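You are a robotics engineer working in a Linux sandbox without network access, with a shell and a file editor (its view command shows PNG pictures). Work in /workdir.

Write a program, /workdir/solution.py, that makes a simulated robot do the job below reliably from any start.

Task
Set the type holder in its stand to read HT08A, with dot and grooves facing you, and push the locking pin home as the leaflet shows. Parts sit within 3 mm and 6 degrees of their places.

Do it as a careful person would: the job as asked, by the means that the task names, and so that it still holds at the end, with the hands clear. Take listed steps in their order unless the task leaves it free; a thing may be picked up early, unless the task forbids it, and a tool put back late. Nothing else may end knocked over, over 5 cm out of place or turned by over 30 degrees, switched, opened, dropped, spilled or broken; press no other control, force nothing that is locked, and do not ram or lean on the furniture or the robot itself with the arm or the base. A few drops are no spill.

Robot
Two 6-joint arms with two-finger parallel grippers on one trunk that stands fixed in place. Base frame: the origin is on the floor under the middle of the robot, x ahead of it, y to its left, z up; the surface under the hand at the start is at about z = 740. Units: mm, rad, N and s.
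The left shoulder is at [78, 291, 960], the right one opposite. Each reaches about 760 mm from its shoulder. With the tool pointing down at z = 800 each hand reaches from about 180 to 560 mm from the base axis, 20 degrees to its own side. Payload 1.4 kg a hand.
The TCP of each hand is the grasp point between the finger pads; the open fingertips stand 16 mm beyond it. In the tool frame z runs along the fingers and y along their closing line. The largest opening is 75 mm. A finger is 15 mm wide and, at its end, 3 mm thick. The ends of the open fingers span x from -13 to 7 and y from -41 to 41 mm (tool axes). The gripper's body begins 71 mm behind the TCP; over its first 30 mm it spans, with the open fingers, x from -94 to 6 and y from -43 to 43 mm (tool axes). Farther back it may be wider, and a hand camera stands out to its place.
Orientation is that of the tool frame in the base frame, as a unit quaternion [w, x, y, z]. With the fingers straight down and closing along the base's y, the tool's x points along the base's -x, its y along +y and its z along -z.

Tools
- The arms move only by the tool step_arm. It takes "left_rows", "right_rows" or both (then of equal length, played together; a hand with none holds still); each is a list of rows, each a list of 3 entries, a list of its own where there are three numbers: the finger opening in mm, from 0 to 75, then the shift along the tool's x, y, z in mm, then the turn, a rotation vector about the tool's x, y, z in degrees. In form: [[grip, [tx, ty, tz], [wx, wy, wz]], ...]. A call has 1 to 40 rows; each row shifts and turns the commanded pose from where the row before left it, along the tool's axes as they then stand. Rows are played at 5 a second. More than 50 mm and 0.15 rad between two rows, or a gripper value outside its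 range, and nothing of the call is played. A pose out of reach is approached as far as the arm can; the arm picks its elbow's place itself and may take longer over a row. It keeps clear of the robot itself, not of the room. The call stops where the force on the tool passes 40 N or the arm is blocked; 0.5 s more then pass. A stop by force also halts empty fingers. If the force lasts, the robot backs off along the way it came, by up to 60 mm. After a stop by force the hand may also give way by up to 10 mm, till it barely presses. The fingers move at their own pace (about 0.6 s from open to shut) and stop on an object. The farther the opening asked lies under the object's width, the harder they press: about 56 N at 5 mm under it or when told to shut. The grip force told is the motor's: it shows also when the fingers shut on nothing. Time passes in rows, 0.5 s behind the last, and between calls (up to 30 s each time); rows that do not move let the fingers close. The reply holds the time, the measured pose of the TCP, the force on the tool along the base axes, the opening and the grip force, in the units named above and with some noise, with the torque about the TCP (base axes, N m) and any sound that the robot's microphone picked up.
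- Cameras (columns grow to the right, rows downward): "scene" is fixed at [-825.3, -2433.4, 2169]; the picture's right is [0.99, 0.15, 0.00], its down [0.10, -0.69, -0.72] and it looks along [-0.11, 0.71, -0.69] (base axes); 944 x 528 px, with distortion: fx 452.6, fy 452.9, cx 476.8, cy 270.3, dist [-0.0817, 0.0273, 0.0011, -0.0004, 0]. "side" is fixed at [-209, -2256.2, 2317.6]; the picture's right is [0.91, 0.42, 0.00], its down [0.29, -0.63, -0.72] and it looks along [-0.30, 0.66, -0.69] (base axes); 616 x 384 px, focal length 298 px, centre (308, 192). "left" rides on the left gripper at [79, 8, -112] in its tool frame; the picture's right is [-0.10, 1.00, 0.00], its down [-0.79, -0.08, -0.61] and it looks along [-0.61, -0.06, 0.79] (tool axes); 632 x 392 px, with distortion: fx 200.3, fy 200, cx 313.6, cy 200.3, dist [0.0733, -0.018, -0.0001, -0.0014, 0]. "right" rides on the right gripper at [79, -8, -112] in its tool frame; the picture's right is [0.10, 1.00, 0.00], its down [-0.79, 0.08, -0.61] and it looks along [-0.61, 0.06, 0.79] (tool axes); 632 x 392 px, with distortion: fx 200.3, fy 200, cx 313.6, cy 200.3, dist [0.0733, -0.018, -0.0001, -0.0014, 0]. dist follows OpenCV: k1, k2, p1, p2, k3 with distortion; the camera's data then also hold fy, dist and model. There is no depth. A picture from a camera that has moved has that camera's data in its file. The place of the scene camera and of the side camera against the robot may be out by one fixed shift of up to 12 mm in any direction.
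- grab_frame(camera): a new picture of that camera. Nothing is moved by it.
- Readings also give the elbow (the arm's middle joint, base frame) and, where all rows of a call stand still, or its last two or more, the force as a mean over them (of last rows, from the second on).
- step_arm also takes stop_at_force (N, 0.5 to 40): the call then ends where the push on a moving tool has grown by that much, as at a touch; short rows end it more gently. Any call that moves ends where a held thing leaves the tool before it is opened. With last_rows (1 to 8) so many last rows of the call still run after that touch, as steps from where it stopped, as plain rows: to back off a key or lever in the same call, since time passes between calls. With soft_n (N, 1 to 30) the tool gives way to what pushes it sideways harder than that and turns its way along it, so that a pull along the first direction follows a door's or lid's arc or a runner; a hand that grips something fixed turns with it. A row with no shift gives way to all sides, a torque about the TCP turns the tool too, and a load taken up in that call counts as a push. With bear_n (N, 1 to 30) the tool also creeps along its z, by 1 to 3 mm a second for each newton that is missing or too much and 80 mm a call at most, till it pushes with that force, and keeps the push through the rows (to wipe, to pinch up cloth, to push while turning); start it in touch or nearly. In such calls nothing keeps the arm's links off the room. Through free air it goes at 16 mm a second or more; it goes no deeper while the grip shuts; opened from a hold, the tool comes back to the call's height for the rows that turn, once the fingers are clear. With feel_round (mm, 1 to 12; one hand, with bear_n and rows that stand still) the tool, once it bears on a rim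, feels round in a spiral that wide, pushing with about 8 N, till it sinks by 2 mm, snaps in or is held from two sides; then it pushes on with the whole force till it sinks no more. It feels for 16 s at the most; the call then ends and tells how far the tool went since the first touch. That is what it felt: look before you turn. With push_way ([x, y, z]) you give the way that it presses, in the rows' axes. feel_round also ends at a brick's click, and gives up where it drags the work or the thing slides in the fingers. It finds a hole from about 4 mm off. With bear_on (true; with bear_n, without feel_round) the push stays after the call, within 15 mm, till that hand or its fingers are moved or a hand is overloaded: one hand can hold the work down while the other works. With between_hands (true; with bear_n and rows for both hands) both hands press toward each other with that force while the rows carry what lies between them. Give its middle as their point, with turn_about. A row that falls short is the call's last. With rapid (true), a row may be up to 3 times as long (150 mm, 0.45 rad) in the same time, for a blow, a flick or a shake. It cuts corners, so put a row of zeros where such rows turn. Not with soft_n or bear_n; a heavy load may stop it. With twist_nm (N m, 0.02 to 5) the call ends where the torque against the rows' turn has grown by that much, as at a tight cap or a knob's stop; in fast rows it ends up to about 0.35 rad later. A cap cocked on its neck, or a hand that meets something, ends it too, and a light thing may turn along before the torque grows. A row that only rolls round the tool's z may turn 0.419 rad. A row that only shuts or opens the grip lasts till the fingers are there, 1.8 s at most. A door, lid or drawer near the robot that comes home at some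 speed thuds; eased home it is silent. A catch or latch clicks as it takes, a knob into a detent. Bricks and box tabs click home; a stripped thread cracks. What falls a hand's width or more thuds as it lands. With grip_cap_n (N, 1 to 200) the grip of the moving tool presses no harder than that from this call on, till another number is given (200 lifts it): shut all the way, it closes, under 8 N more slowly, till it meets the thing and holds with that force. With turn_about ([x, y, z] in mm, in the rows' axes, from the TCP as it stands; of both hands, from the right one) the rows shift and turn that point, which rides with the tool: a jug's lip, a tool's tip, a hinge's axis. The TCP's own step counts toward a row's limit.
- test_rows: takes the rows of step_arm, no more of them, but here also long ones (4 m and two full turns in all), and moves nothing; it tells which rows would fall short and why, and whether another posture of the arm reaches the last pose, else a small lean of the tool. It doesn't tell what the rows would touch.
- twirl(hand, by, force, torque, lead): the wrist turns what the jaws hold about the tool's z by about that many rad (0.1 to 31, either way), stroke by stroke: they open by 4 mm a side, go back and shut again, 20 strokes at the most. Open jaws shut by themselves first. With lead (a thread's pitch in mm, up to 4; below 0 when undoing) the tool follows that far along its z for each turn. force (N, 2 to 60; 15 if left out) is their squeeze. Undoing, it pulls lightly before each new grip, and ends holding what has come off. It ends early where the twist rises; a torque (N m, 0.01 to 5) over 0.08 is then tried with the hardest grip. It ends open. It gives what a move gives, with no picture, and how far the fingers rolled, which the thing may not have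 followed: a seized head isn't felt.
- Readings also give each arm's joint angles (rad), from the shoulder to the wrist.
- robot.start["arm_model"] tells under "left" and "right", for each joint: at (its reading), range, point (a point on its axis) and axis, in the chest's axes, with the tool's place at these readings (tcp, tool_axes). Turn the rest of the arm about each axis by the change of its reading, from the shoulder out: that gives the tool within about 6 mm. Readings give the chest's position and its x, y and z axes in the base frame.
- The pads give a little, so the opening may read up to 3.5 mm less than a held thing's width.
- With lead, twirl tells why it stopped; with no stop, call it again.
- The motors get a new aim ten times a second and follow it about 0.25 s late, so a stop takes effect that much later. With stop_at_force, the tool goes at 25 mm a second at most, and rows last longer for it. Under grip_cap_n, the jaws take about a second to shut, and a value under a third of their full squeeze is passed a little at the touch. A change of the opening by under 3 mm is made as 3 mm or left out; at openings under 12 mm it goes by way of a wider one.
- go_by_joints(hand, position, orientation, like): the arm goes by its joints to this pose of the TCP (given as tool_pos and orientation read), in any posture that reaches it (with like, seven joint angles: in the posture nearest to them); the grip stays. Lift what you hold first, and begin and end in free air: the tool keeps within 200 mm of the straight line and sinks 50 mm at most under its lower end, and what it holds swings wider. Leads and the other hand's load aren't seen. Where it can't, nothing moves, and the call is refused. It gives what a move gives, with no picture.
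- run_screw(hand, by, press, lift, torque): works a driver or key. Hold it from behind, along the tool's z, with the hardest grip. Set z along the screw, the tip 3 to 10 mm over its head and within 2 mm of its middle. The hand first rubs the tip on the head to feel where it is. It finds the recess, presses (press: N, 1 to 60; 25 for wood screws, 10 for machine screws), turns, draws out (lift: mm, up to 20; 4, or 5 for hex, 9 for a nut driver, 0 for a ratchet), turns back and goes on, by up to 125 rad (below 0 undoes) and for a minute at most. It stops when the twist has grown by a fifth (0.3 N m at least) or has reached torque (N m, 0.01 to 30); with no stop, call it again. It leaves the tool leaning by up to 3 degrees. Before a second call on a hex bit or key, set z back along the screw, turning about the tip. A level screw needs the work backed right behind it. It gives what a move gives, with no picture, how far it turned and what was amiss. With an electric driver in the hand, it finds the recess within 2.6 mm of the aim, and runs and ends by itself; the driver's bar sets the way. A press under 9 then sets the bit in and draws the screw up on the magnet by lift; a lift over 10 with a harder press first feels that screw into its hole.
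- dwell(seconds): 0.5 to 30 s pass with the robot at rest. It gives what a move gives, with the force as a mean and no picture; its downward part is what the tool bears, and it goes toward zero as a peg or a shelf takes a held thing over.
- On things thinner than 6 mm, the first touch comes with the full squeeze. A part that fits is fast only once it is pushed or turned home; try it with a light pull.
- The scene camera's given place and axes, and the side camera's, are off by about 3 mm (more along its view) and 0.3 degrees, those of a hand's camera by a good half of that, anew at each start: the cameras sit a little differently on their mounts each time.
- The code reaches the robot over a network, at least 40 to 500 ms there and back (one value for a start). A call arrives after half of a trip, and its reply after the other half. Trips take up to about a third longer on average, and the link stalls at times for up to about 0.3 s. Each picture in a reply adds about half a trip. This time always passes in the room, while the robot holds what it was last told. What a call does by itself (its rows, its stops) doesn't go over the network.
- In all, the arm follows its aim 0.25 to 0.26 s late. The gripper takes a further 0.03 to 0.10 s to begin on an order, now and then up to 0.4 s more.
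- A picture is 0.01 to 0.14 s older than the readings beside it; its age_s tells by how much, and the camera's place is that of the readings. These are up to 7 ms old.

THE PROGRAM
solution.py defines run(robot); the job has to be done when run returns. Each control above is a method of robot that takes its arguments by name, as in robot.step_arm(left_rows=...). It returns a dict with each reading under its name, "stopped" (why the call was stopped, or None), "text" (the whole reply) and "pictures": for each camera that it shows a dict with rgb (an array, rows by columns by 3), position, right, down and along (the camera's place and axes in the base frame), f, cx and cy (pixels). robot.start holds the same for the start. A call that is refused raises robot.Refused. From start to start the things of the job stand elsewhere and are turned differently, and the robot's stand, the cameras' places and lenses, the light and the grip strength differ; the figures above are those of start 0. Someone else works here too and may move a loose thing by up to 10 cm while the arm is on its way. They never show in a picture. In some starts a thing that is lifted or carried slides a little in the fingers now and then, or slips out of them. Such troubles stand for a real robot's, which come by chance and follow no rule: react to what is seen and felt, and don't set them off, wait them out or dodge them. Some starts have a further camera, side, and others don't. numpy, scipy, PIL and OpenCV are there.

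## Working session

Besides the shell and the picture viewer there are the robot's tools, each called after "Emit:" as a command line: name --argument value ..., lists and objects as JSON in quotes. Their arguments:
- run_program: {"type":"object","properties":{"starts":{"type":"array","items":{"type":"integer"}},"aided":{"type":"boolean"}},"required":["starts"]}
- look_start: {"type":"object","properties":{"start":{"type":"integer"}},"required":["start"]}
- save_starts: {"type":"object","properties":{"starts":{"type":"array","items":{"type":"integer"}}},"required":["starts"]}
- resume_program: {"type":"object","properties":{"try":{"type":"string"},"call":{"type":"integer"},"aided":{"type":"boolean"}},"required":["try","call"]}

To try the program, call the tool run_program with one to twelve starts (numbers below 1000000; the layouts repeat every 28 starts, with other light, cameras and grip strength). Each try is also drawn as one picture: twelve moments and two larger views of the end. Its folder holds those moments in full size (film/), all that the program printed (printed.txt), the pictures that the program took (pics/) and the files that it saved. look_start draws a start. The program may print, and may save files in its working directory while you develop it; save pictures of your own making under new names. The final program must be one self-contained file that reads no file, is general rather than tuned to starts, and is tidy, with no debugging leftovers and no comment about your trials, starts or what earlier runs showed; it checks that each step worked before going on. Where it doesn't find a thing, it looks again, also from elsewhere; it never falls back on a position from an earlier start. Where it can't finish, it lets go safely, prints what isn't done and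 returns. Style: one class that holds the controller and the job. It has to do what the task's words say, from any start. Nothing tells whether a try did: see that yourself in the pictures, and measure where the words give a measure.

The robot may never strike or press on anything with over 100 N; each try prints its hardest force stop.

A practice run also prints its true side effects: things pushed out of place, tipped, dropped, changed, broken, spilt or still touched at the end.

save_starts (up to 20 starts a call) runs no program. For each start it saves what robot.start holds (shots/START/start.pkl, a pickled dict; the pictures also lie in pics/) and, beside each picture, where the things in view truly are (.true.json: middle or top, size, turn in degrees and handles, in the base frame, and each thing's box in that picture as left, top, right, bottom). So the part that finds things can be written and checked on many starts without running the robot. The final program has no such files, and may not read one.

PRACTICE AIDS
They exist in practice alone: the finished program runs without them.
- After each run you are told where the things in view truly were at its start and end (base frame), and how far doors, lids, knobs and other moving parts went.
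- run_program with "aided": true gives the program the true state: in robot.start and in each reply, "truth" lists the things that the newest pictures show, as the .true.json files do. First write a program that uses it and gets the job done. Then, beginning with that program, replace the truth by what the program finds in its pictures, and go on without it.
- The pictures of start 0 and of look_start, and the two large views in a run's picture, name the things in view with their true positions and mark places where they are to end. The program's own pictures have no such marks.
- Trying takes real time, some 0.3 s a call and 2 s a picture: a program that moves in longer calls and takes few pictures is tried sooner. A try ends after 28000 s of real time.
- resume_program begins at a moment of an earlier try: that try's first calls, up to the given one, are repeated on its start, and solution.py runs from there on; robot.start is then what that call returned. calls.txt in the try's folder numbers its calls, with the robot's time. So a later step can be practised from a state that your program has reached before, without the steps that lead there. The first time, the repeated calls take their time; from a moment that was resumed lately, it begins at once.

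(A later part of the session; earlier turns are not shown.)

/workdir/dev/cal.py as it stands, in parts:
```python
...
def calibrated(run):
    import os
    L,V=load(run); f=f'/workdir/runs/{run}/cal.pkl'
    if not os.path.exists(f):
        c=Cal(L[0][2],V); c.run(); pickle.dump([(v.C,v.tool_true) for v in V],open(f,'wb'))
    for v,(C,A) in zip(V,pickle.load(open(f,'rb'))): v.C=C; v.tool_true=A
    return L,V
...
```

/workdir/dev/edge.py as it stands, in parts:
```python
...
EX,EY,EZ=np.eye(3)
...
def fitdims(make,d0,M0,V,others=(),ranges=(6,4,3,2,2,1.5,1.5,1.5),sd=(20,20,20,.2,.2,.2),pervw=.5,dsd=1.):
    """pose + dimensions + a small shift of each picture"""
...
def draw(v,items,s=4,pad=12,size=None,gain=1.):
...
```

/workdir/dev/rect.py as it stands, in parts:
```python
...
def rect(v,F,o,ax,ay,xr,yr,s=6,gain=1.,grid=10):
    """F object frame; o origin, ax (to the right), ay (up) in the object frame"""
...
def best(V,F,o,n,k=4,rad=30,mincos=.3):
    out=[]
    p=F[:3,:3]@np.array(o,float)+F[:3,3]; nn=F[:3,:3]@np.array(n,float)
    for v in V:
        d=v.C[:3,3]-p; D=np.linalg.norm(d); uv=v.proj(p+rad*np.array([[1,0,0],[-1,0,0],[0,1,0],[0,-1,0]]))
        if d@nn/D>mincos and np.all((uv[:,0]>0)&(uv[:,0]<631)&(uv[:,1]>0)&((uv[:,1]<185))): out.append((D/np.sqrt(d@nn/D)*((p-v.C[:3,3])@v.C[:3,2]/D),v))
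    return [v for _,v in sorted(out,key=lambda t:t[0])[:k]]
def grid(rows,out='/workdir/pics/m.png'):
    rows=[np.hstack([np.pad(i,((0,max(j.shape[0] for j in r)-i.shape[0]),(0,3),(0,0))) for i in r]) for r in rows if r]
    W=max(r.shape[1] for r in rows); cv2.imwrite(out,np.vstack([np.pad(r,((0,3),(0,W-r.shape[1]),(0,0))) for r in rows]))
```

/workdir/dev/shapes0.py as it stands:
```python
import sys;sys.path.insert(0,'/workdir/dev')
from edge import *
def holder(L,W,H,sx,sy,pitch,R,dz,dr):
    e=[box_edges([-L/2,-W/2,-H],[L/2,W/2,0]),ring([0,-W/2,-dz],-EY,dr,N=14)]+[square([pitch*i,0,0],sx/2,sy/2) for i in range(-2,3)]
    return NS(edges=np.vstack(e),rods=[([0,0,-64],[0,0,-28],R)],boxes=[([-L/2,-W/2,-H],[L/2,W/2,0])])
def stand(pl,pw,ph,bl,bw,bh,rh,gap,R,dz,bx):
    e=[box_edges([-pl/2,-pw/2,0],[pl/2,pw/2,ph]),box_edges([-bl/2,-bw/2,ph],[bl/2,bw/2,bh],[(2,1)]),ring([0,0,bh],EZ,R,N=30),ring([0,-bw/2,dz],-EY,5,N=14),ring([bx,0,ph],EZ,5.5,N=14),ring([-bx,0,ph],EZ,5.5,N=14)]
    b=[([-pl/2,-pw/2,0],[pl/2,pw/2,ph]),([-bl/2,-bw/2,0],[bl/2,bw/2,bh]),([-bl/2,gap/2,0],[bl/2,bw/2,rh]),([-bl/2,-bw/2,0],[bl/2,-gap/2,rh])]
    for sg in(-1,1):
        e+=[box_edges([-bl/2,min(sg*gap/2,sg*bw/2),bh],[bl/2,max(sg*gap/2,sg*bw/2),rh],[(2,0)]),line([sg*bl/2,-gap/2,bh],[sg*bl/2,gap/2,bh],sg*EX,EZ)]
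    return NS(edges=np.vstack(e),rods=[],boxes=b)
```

View /workdir/pics/m.png

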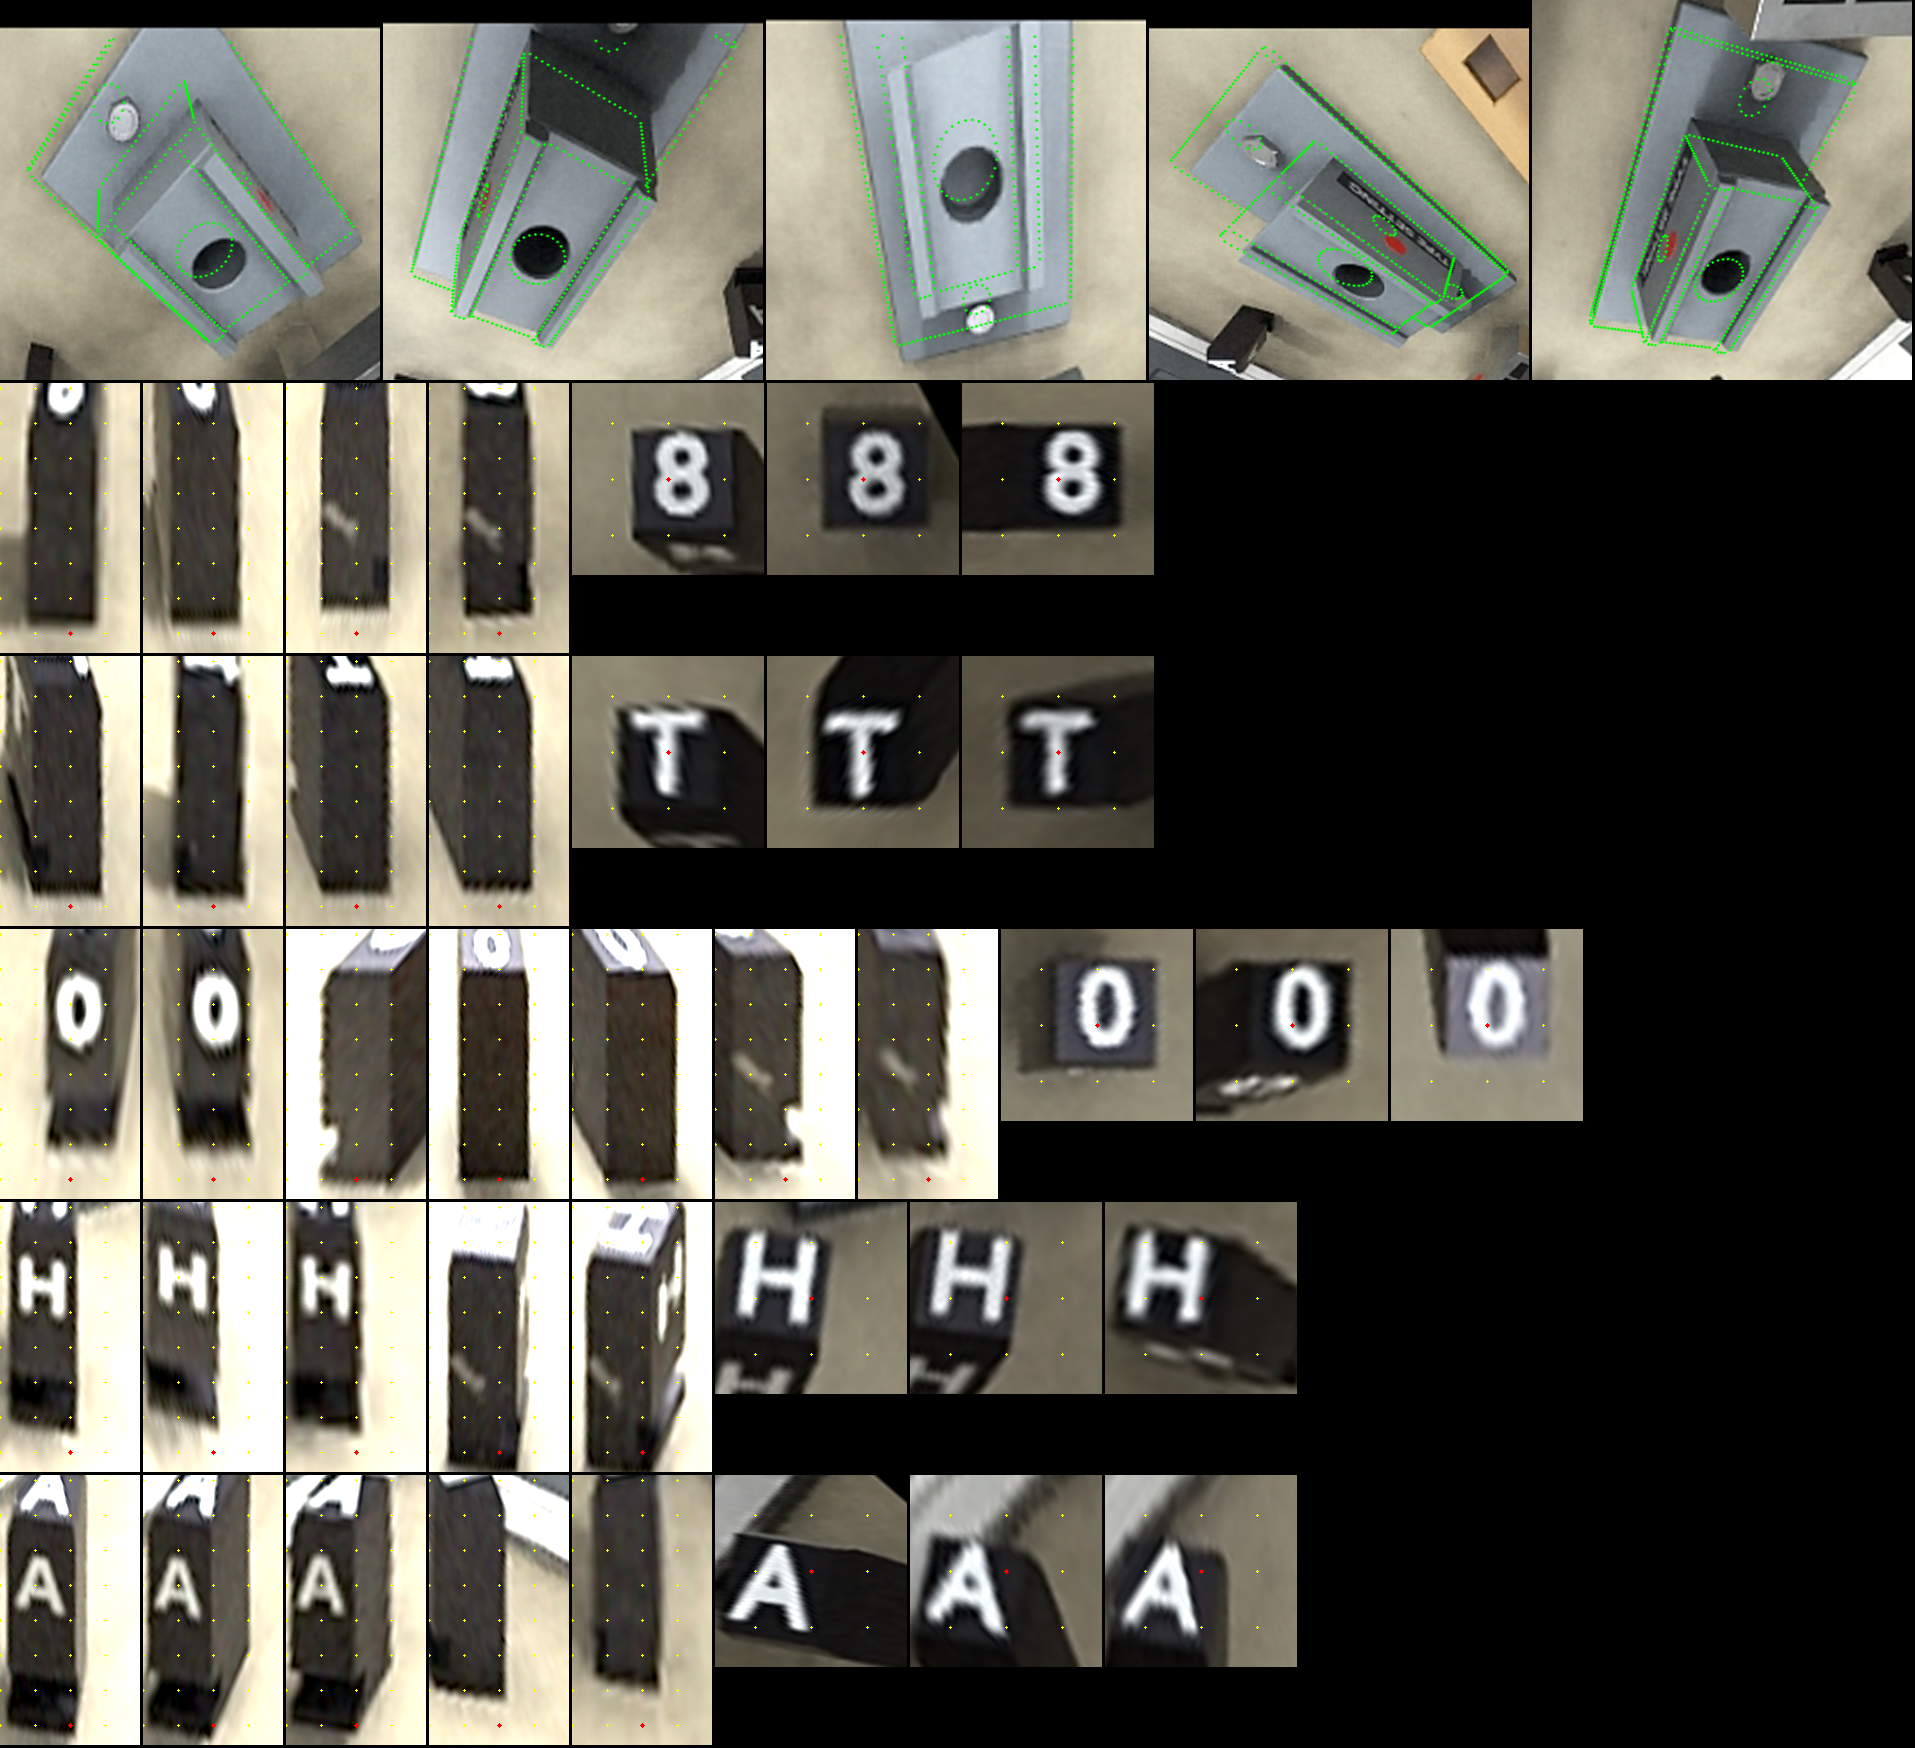

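```bash
cd /workdir; cat > /tmp/a.py <<'E'
import sys;sys.path.insert(0,'/workdir/dev')
from shapes0 import *
L,V=calibrated('005_start2')
rows=[]
F=T(Rz(12.5),[486,195,807]);W=best(V,F,[0,0,0],[0,0,1],24,mincos=.2)
sh,MH=fitdims(holder,dict(L=94,W=27,H=27,sx=14.6,sy=14.6,pitch=17,R=9,dz=12,dr=5),F,W,ranges=(3,3,2,2,1.5,1.5,1.5,1.5),sd=(5,5,1,.01,.01,.1))
F=T(Rz(-89.5),[479,93,740]);W=best(V,F,[0,0,30],[0,0,1],24)
sh,M=fitdims(stand,dict(pl=122,pw=72,ph=8,bl=68,bw=43,bh=48,rh=52,gap=29,R=9.5,dz=35,bx=50),F,W,ranges=(6,4,4,3,3,2,2,2,1.5,1.5,1.5),sd=(20,20,.01,.002,.002,.2),dsd=3)
rows.append([draw(v,[(sh,M)],size=380,gain=1.3) for v in W[:5]])
rows.append([rect(v,MH,[47,0,0],EY,EZ,(-20,20),(-35,8),8,1.5,5) for v in best(V,MH,[47,0,-15],EX,5,12,.3)])
L,V=calibrated('010_start11')
MH=T(Rz(-101.2),[241.5,130.9,806.4])
rows.append([rect(v,MH,[47,0,0],EY,EZ,(-20,20),(-35,8),8,1.8,5) for v in best(V,MH,[47,0,-15],EX,3,12,.2)]+[rect(v,MH,[0,0,0],EX,EZ,(-20,20),(-72,-20),7,1.8,5) for v in best(V,MH,[0,0,-55],-EY,3,12,.2)])
F=T(Rz(-4),[277,-115,745])@T(Ry(3))
rows.append([rect(v,F,[0,0,0],EX,EY,(-62,62),(-14,14),7,1.2,5) for v in best(V,F,[0,0,0],EZ,2,50,.3)])
grid(rows)
E
python3 /tmp/a.py
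```

```text
n 6327 mad 0.13 {'L': 94.08, 'W': 27.0, 'H': 27.0, 'sx': 14.57, 'sy': 14.6, 'pitch': 17.11, 'R': 8.72, 'dz': 10.98, 'dr': 5.07}
[486.54 196.97 805.18] [ 0.15  0.12 13.07]
n 6401 mad 0.22 {'pl': 121.69, 'pw': 73.48, 'ph': 6.69, 'bl': 67.88, 'bw': 43.0, 'bh': 47.73, 'rh': 51.7, 'gap': 28.61, 'R': 9.55, 'dz': 27.12, 'bx': 50.69}
[479.36  93.01 740.  ] [ -0.64   0.07 -89.12]
```

View /workdir/pics/m.png

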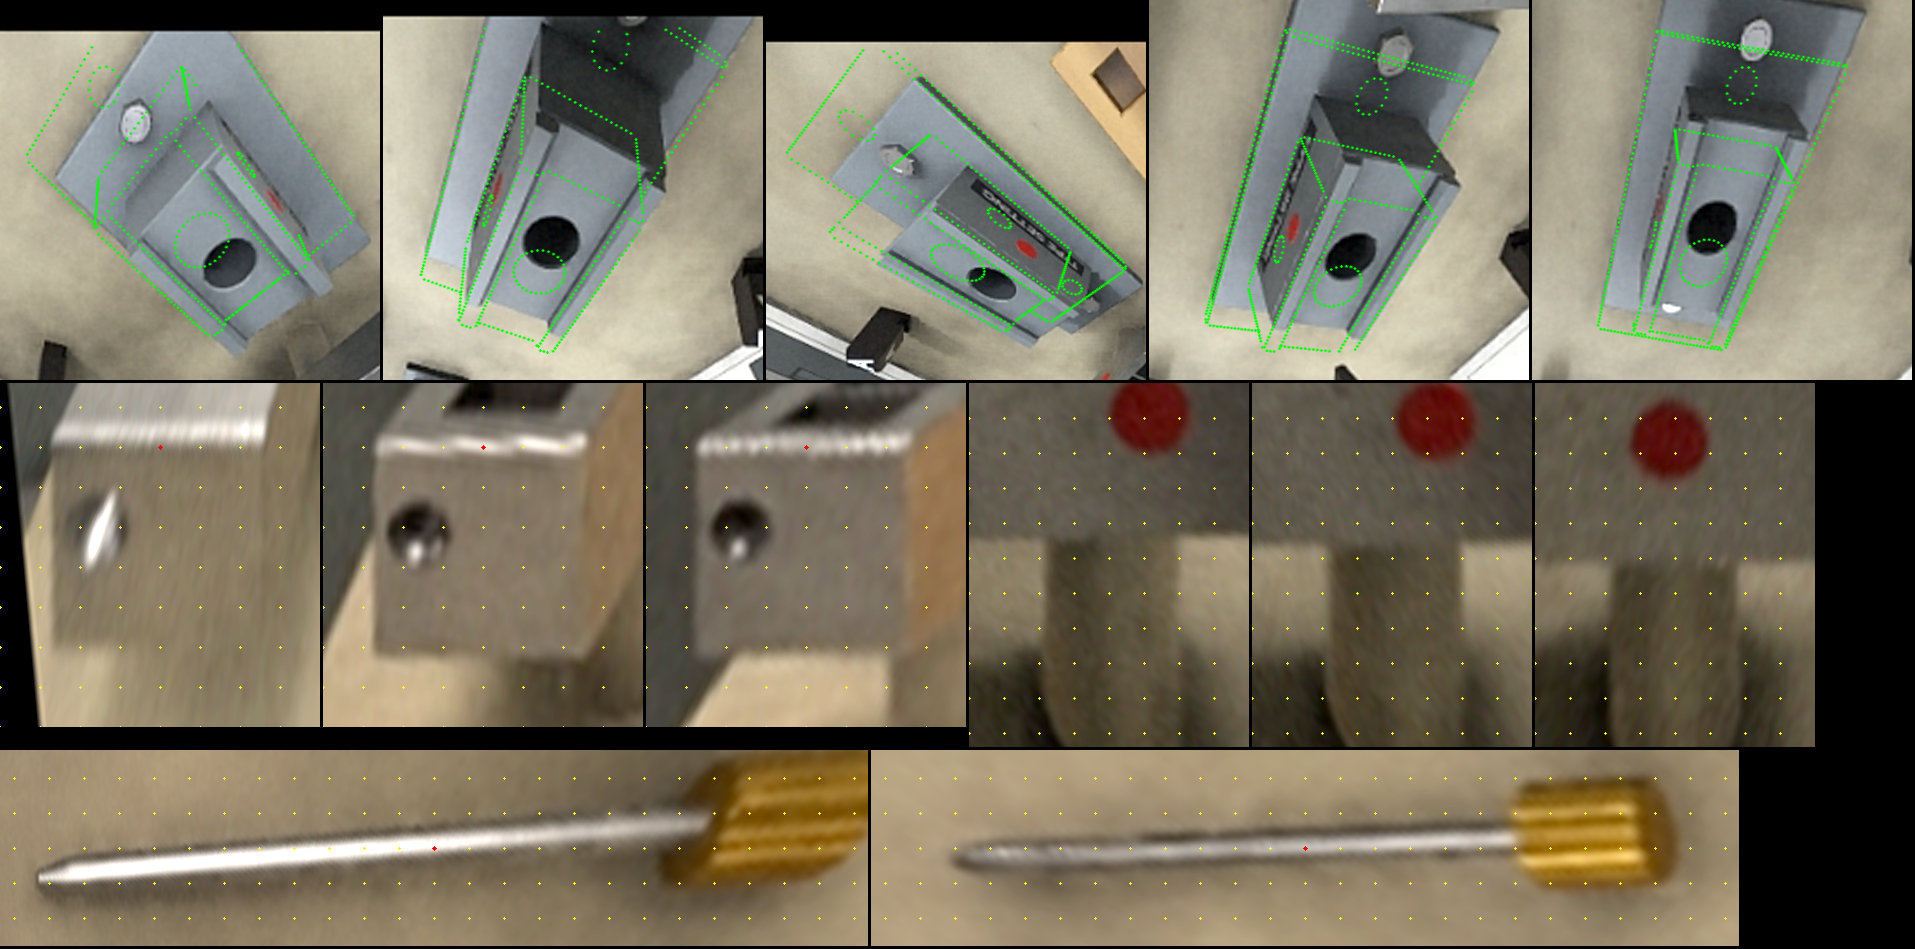

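```bash
cd /workdir; ls; ls dev runs; wc -l dev/*.py; cat dev/kin.py dev/base.py dev/exp.py
```

```text
dev
mont.py
pics
runs
shots
solution.py
start0
summ.py
dev:
__pycache__
ba0.py
base.py
cal.py
edge.py
exp.py
kin.py
plot.py
rect.py
shapes0.py
vis0.py

runs:
003_start2
004_start2
005_start2
006_start2
007_start2
008_start2
009_start2
010_start11
   80 dev/ba0.py
   37 dev/base.py
  107 dev/cal.py
   96 dev/edge.py
   34 dev/exp.py
   45 dev/kin.py
   14 dev/plot.py
   21 dev/rect.py
   11 dev/shapes0.py
   27 dev/vis0.py
  472 total
import numpy as np
from scipy.spatial.transform import Rotation as Ro
import cv2
def rotv(v): return cv2.Rodrigues(np.asarray(v,float).reshape(3,1))[0]
def logr(R): return Ro.from_matrix(R).as_rotvec()
def q2R(q): return Ro.from_quat([q[1],q[2],q[3],q[0]]).as_matrix()
def Rz(d): return rotv([0,0,np.radians(d)])
def Ry(d): return rotv([0,np.radians(d),0])
def Rx(d): return rotv([np.radians(d),0,0])
DOWN=np.array([[-1.,0,0],[0,1,0],[0,0,-1]])
def T(R=None,p=(0,0,0)):
    M=np.eye(4)
    if R is not None: M[:3,:3]=R
    M[:3,3]=p; return M
def inv(M): return T(M[:3,:3].T,-M[:3,:3].T@M[:3,3])
J=[0,1,3,4,5,6]
def ortho(R):
    u,_,v=np.linalg.svd(R); return u@v
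class Kin:
    def __init__(s,start,h):
        m=start['arm_model'][h]
        s.at=np.array(m['at'])[J]; s.rng=np.array(m['range'])[J]
        s.pt=np.array(m['point'])[J]+[0,0,960]; s.ax=np.array(m['axis'])[J]; s.ax/=np.linalg.norm(s.ax,axis=1)[:,None]
        s.M=T(ortho(np.array(m['tool_axes']).T),np.array(m['tcp'])+[0,0,960])
    def fk(s,q,jac=False):
        A=np.eye(4); ax=[];pt=[]
        for i in range(6):
            ax.append(A[:3,:3]@s.ax[i]); pt.append(A[:3,:3]@s.pt[i]+A[:3,3])
            R=rotv(s.ax[i]*(q[i]-s.at[i])); A=A@T(R,s.pt[i]-R@s.pt[i])
        A=A@s.M
        if not jac: return A
        ax=np.array(ax);pt=np.array(pt)
        return A,np.vstack([np.cross(ax,A[:3,3]-pt).T,ax.T]),pt,ax
    def ik(s,M,q0=None):
        q=(s.at if q0 is None else q0).copy(); W=np.array([1,1,1,200,200,200.])
        for it in range(60):
            A,Jm,_,_=s.fk(q,True)
            e=np.r_[M[:3,3]-A[:3,3],logr(M[:3,:3]@A[:3,:3].T)]*W
            if np.linalg.norm(e)<1e-3: break
            Jw=Jm*W[:,None]
            d=np.linalg.solve(Jw.T@Jw+4*np.eye(6),Jw.T@e)
            q=np.clip(q+d*min(1,0.4/np.abs(d).max()),s.rng[:,0],s.rng[:,1])
        return q,np.linalg.norm(e)
def pose(o,h): return T(q2R(o[h+'_orientation']),o[h+'_tool_pos'])
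def joints(o,h): return np.array(o[h+'_joint angles'])[J]
from kin import *
import pickle,time
np.set_printoptions(precision=2,suppress=True,linewidth=170)
class Rig:
    def __init__(s,r):
        s.r=r; s.last=r.start; s.log=[('start',{},r.start)]
        s.k={h:Kin(r.start,h) for h in('left','right')}
        s.cmd={h:pose(r.start,h) for h in s.k}; s.g={h:75 for h in s.k}
    def call(s,n,**kw):
        o=getattr(s.r,n)(**kw); s.log.append((n,kw,dict(o,cmd={h:s.cmd[h].copy() for h in s.cmd})))
        if 'clock' in o: s.last=o
        return o
    def rows(s,h,Ms):
        rows=[];C=s.cmd[h]
        for M in Ms:
            D=inv(C)@M; t=D[:3,3].round(1); w=np.degrees(logr(D[:3,:3])).round(1); rows.append([float(s.g[h]),t.tolist(),w.tolist()]); C=C@T(rotv(np.radians(w)),t)
        s.cmd[h]=C
        return rows
    def play(s,h,Ms,**kw):
        for i in range(0,len(Ms),40):
            rows=s.rows(h,Ms[i:i+40])
            o=s.call('step_arm',**{h+'_rows':rows},**kw)
            if o['stopped'] or 'short' in o['text']: print('!!',o['text'])
        return o
    def jmove(s,h,M,hold=1):
        k=s.k[h]; q0,_=k.ik(s.cmd[h],joints(s.last,h)); q1,e=k.ik(M)
        if e>0.5: print('unreachable',M[:3,3]); return None
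        n=1
        while True:
            Ms=[k.fk(q0+(q1-q0)*i/n) for i in range(n+1)]
            if all(np.linalg.norm(a[:3,3]-b[:3,3])<40 and np.linalg.norm(logr(a[:3,:3].T@b[:3,:3]))<0.13 for a,b in zip(Ms,Ms[1:])): break
            n+=1
        o=s.play(h,Ms[1:]+[Ms[-1]]*hold)
        if 0: print('dq',np.degrees(q1-q0),'err',np.degrees(joints(o,h)-q1),np.array(o[h+'_tool_pos'])-M[:3,3],o[h+'_ft_force'])
        return o
    def pic(s,h): return s.call('grab_frame',camera=h)
    def save(s): pickle.dump(s.log,open('log.pkl','wb'))
from base import *
def run(robot):
    a=Rig(robot); rng=np.random.default_rng(1); t=time.time()
    X={h:inv(a.k[h].M)@T(ortho(np.array([robot.start['pictures'][h][n] for n in('right','down','along')]).T),robot.start['pictures'][h]['position']) for h in a.k}
    home={h:a.cmd[h].copy() for h in a.k}
    th={t['name']:np.array(t['centre']) for t in robot.start['truth']}
    stand=th['type block']+[140,-40,25]
    def ok(h,M,zmin):
        q,e=a.k[h].ik(M)
        if e>0.01 or np.any(q<a.k[h].rng[:,0]+.1) or np.any(q>a.k[h].rng[:,1]-.1) or q[2]<0.45: return False
        q0=joints(a.last,h)
        P=np.array([[0,-42,16,1],[0,42,16,1],[110,0,-112,1],[-94,-70,-71,1],[-94,70,-71,1]]).T
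        for u in np.linspace(0,1,10):
            W=a.k[h].fk(q0+(q-q0)*u)@P
            if W[2].min()<zmin or W[0].max()>stand[0]+140 or W[1].max()>430: return False
        return True
    def views(h,c,n,d=(130,190),zmin=822):
        tries=0
        while n and tries<3000:
            tries+=1
            R=Rz(rng.uniform(-130,130))@Ry(-rng.uniform(-15,40))@Rx(rng.uniform(-25,25))@DOWN
            C=T(R)@X[h]; ray=np.array([rng.uniform(-.7,.7),rng.uniform(-.65,-.25),1]); ray/=np.linalg.norm(ray)
            M=T(R,c-C[:3,:3]@ray*rng.uniform(*d)-C[:3,3])
            if not ok(h,M,zmin): continue
            a.jmove(h,M,4); a.pic(h); n-=1
    a.jmove('right',T(DOWN,[250,-380,980]))
    views('left',np.array([400,100,740]),10,(260,330))
    views('left',stand,12); views('left',th['type holder']+[0,0,15],14); 
    for n in('figure zero type','letter t type','figure eight type','letter h type','letter a type'): views('left',th[n],5,(110,160),812)
    a.jmove('left',T(DOWN,[250,380,980]))
    views('right',np.array([400,0,740]),10,(260,330))
    views('right',th['locking pin'],10,(110,170),805)
    views('right',th['pin rest'],4,(130,170),812)
    a.save(); print(time.time()-t)
```

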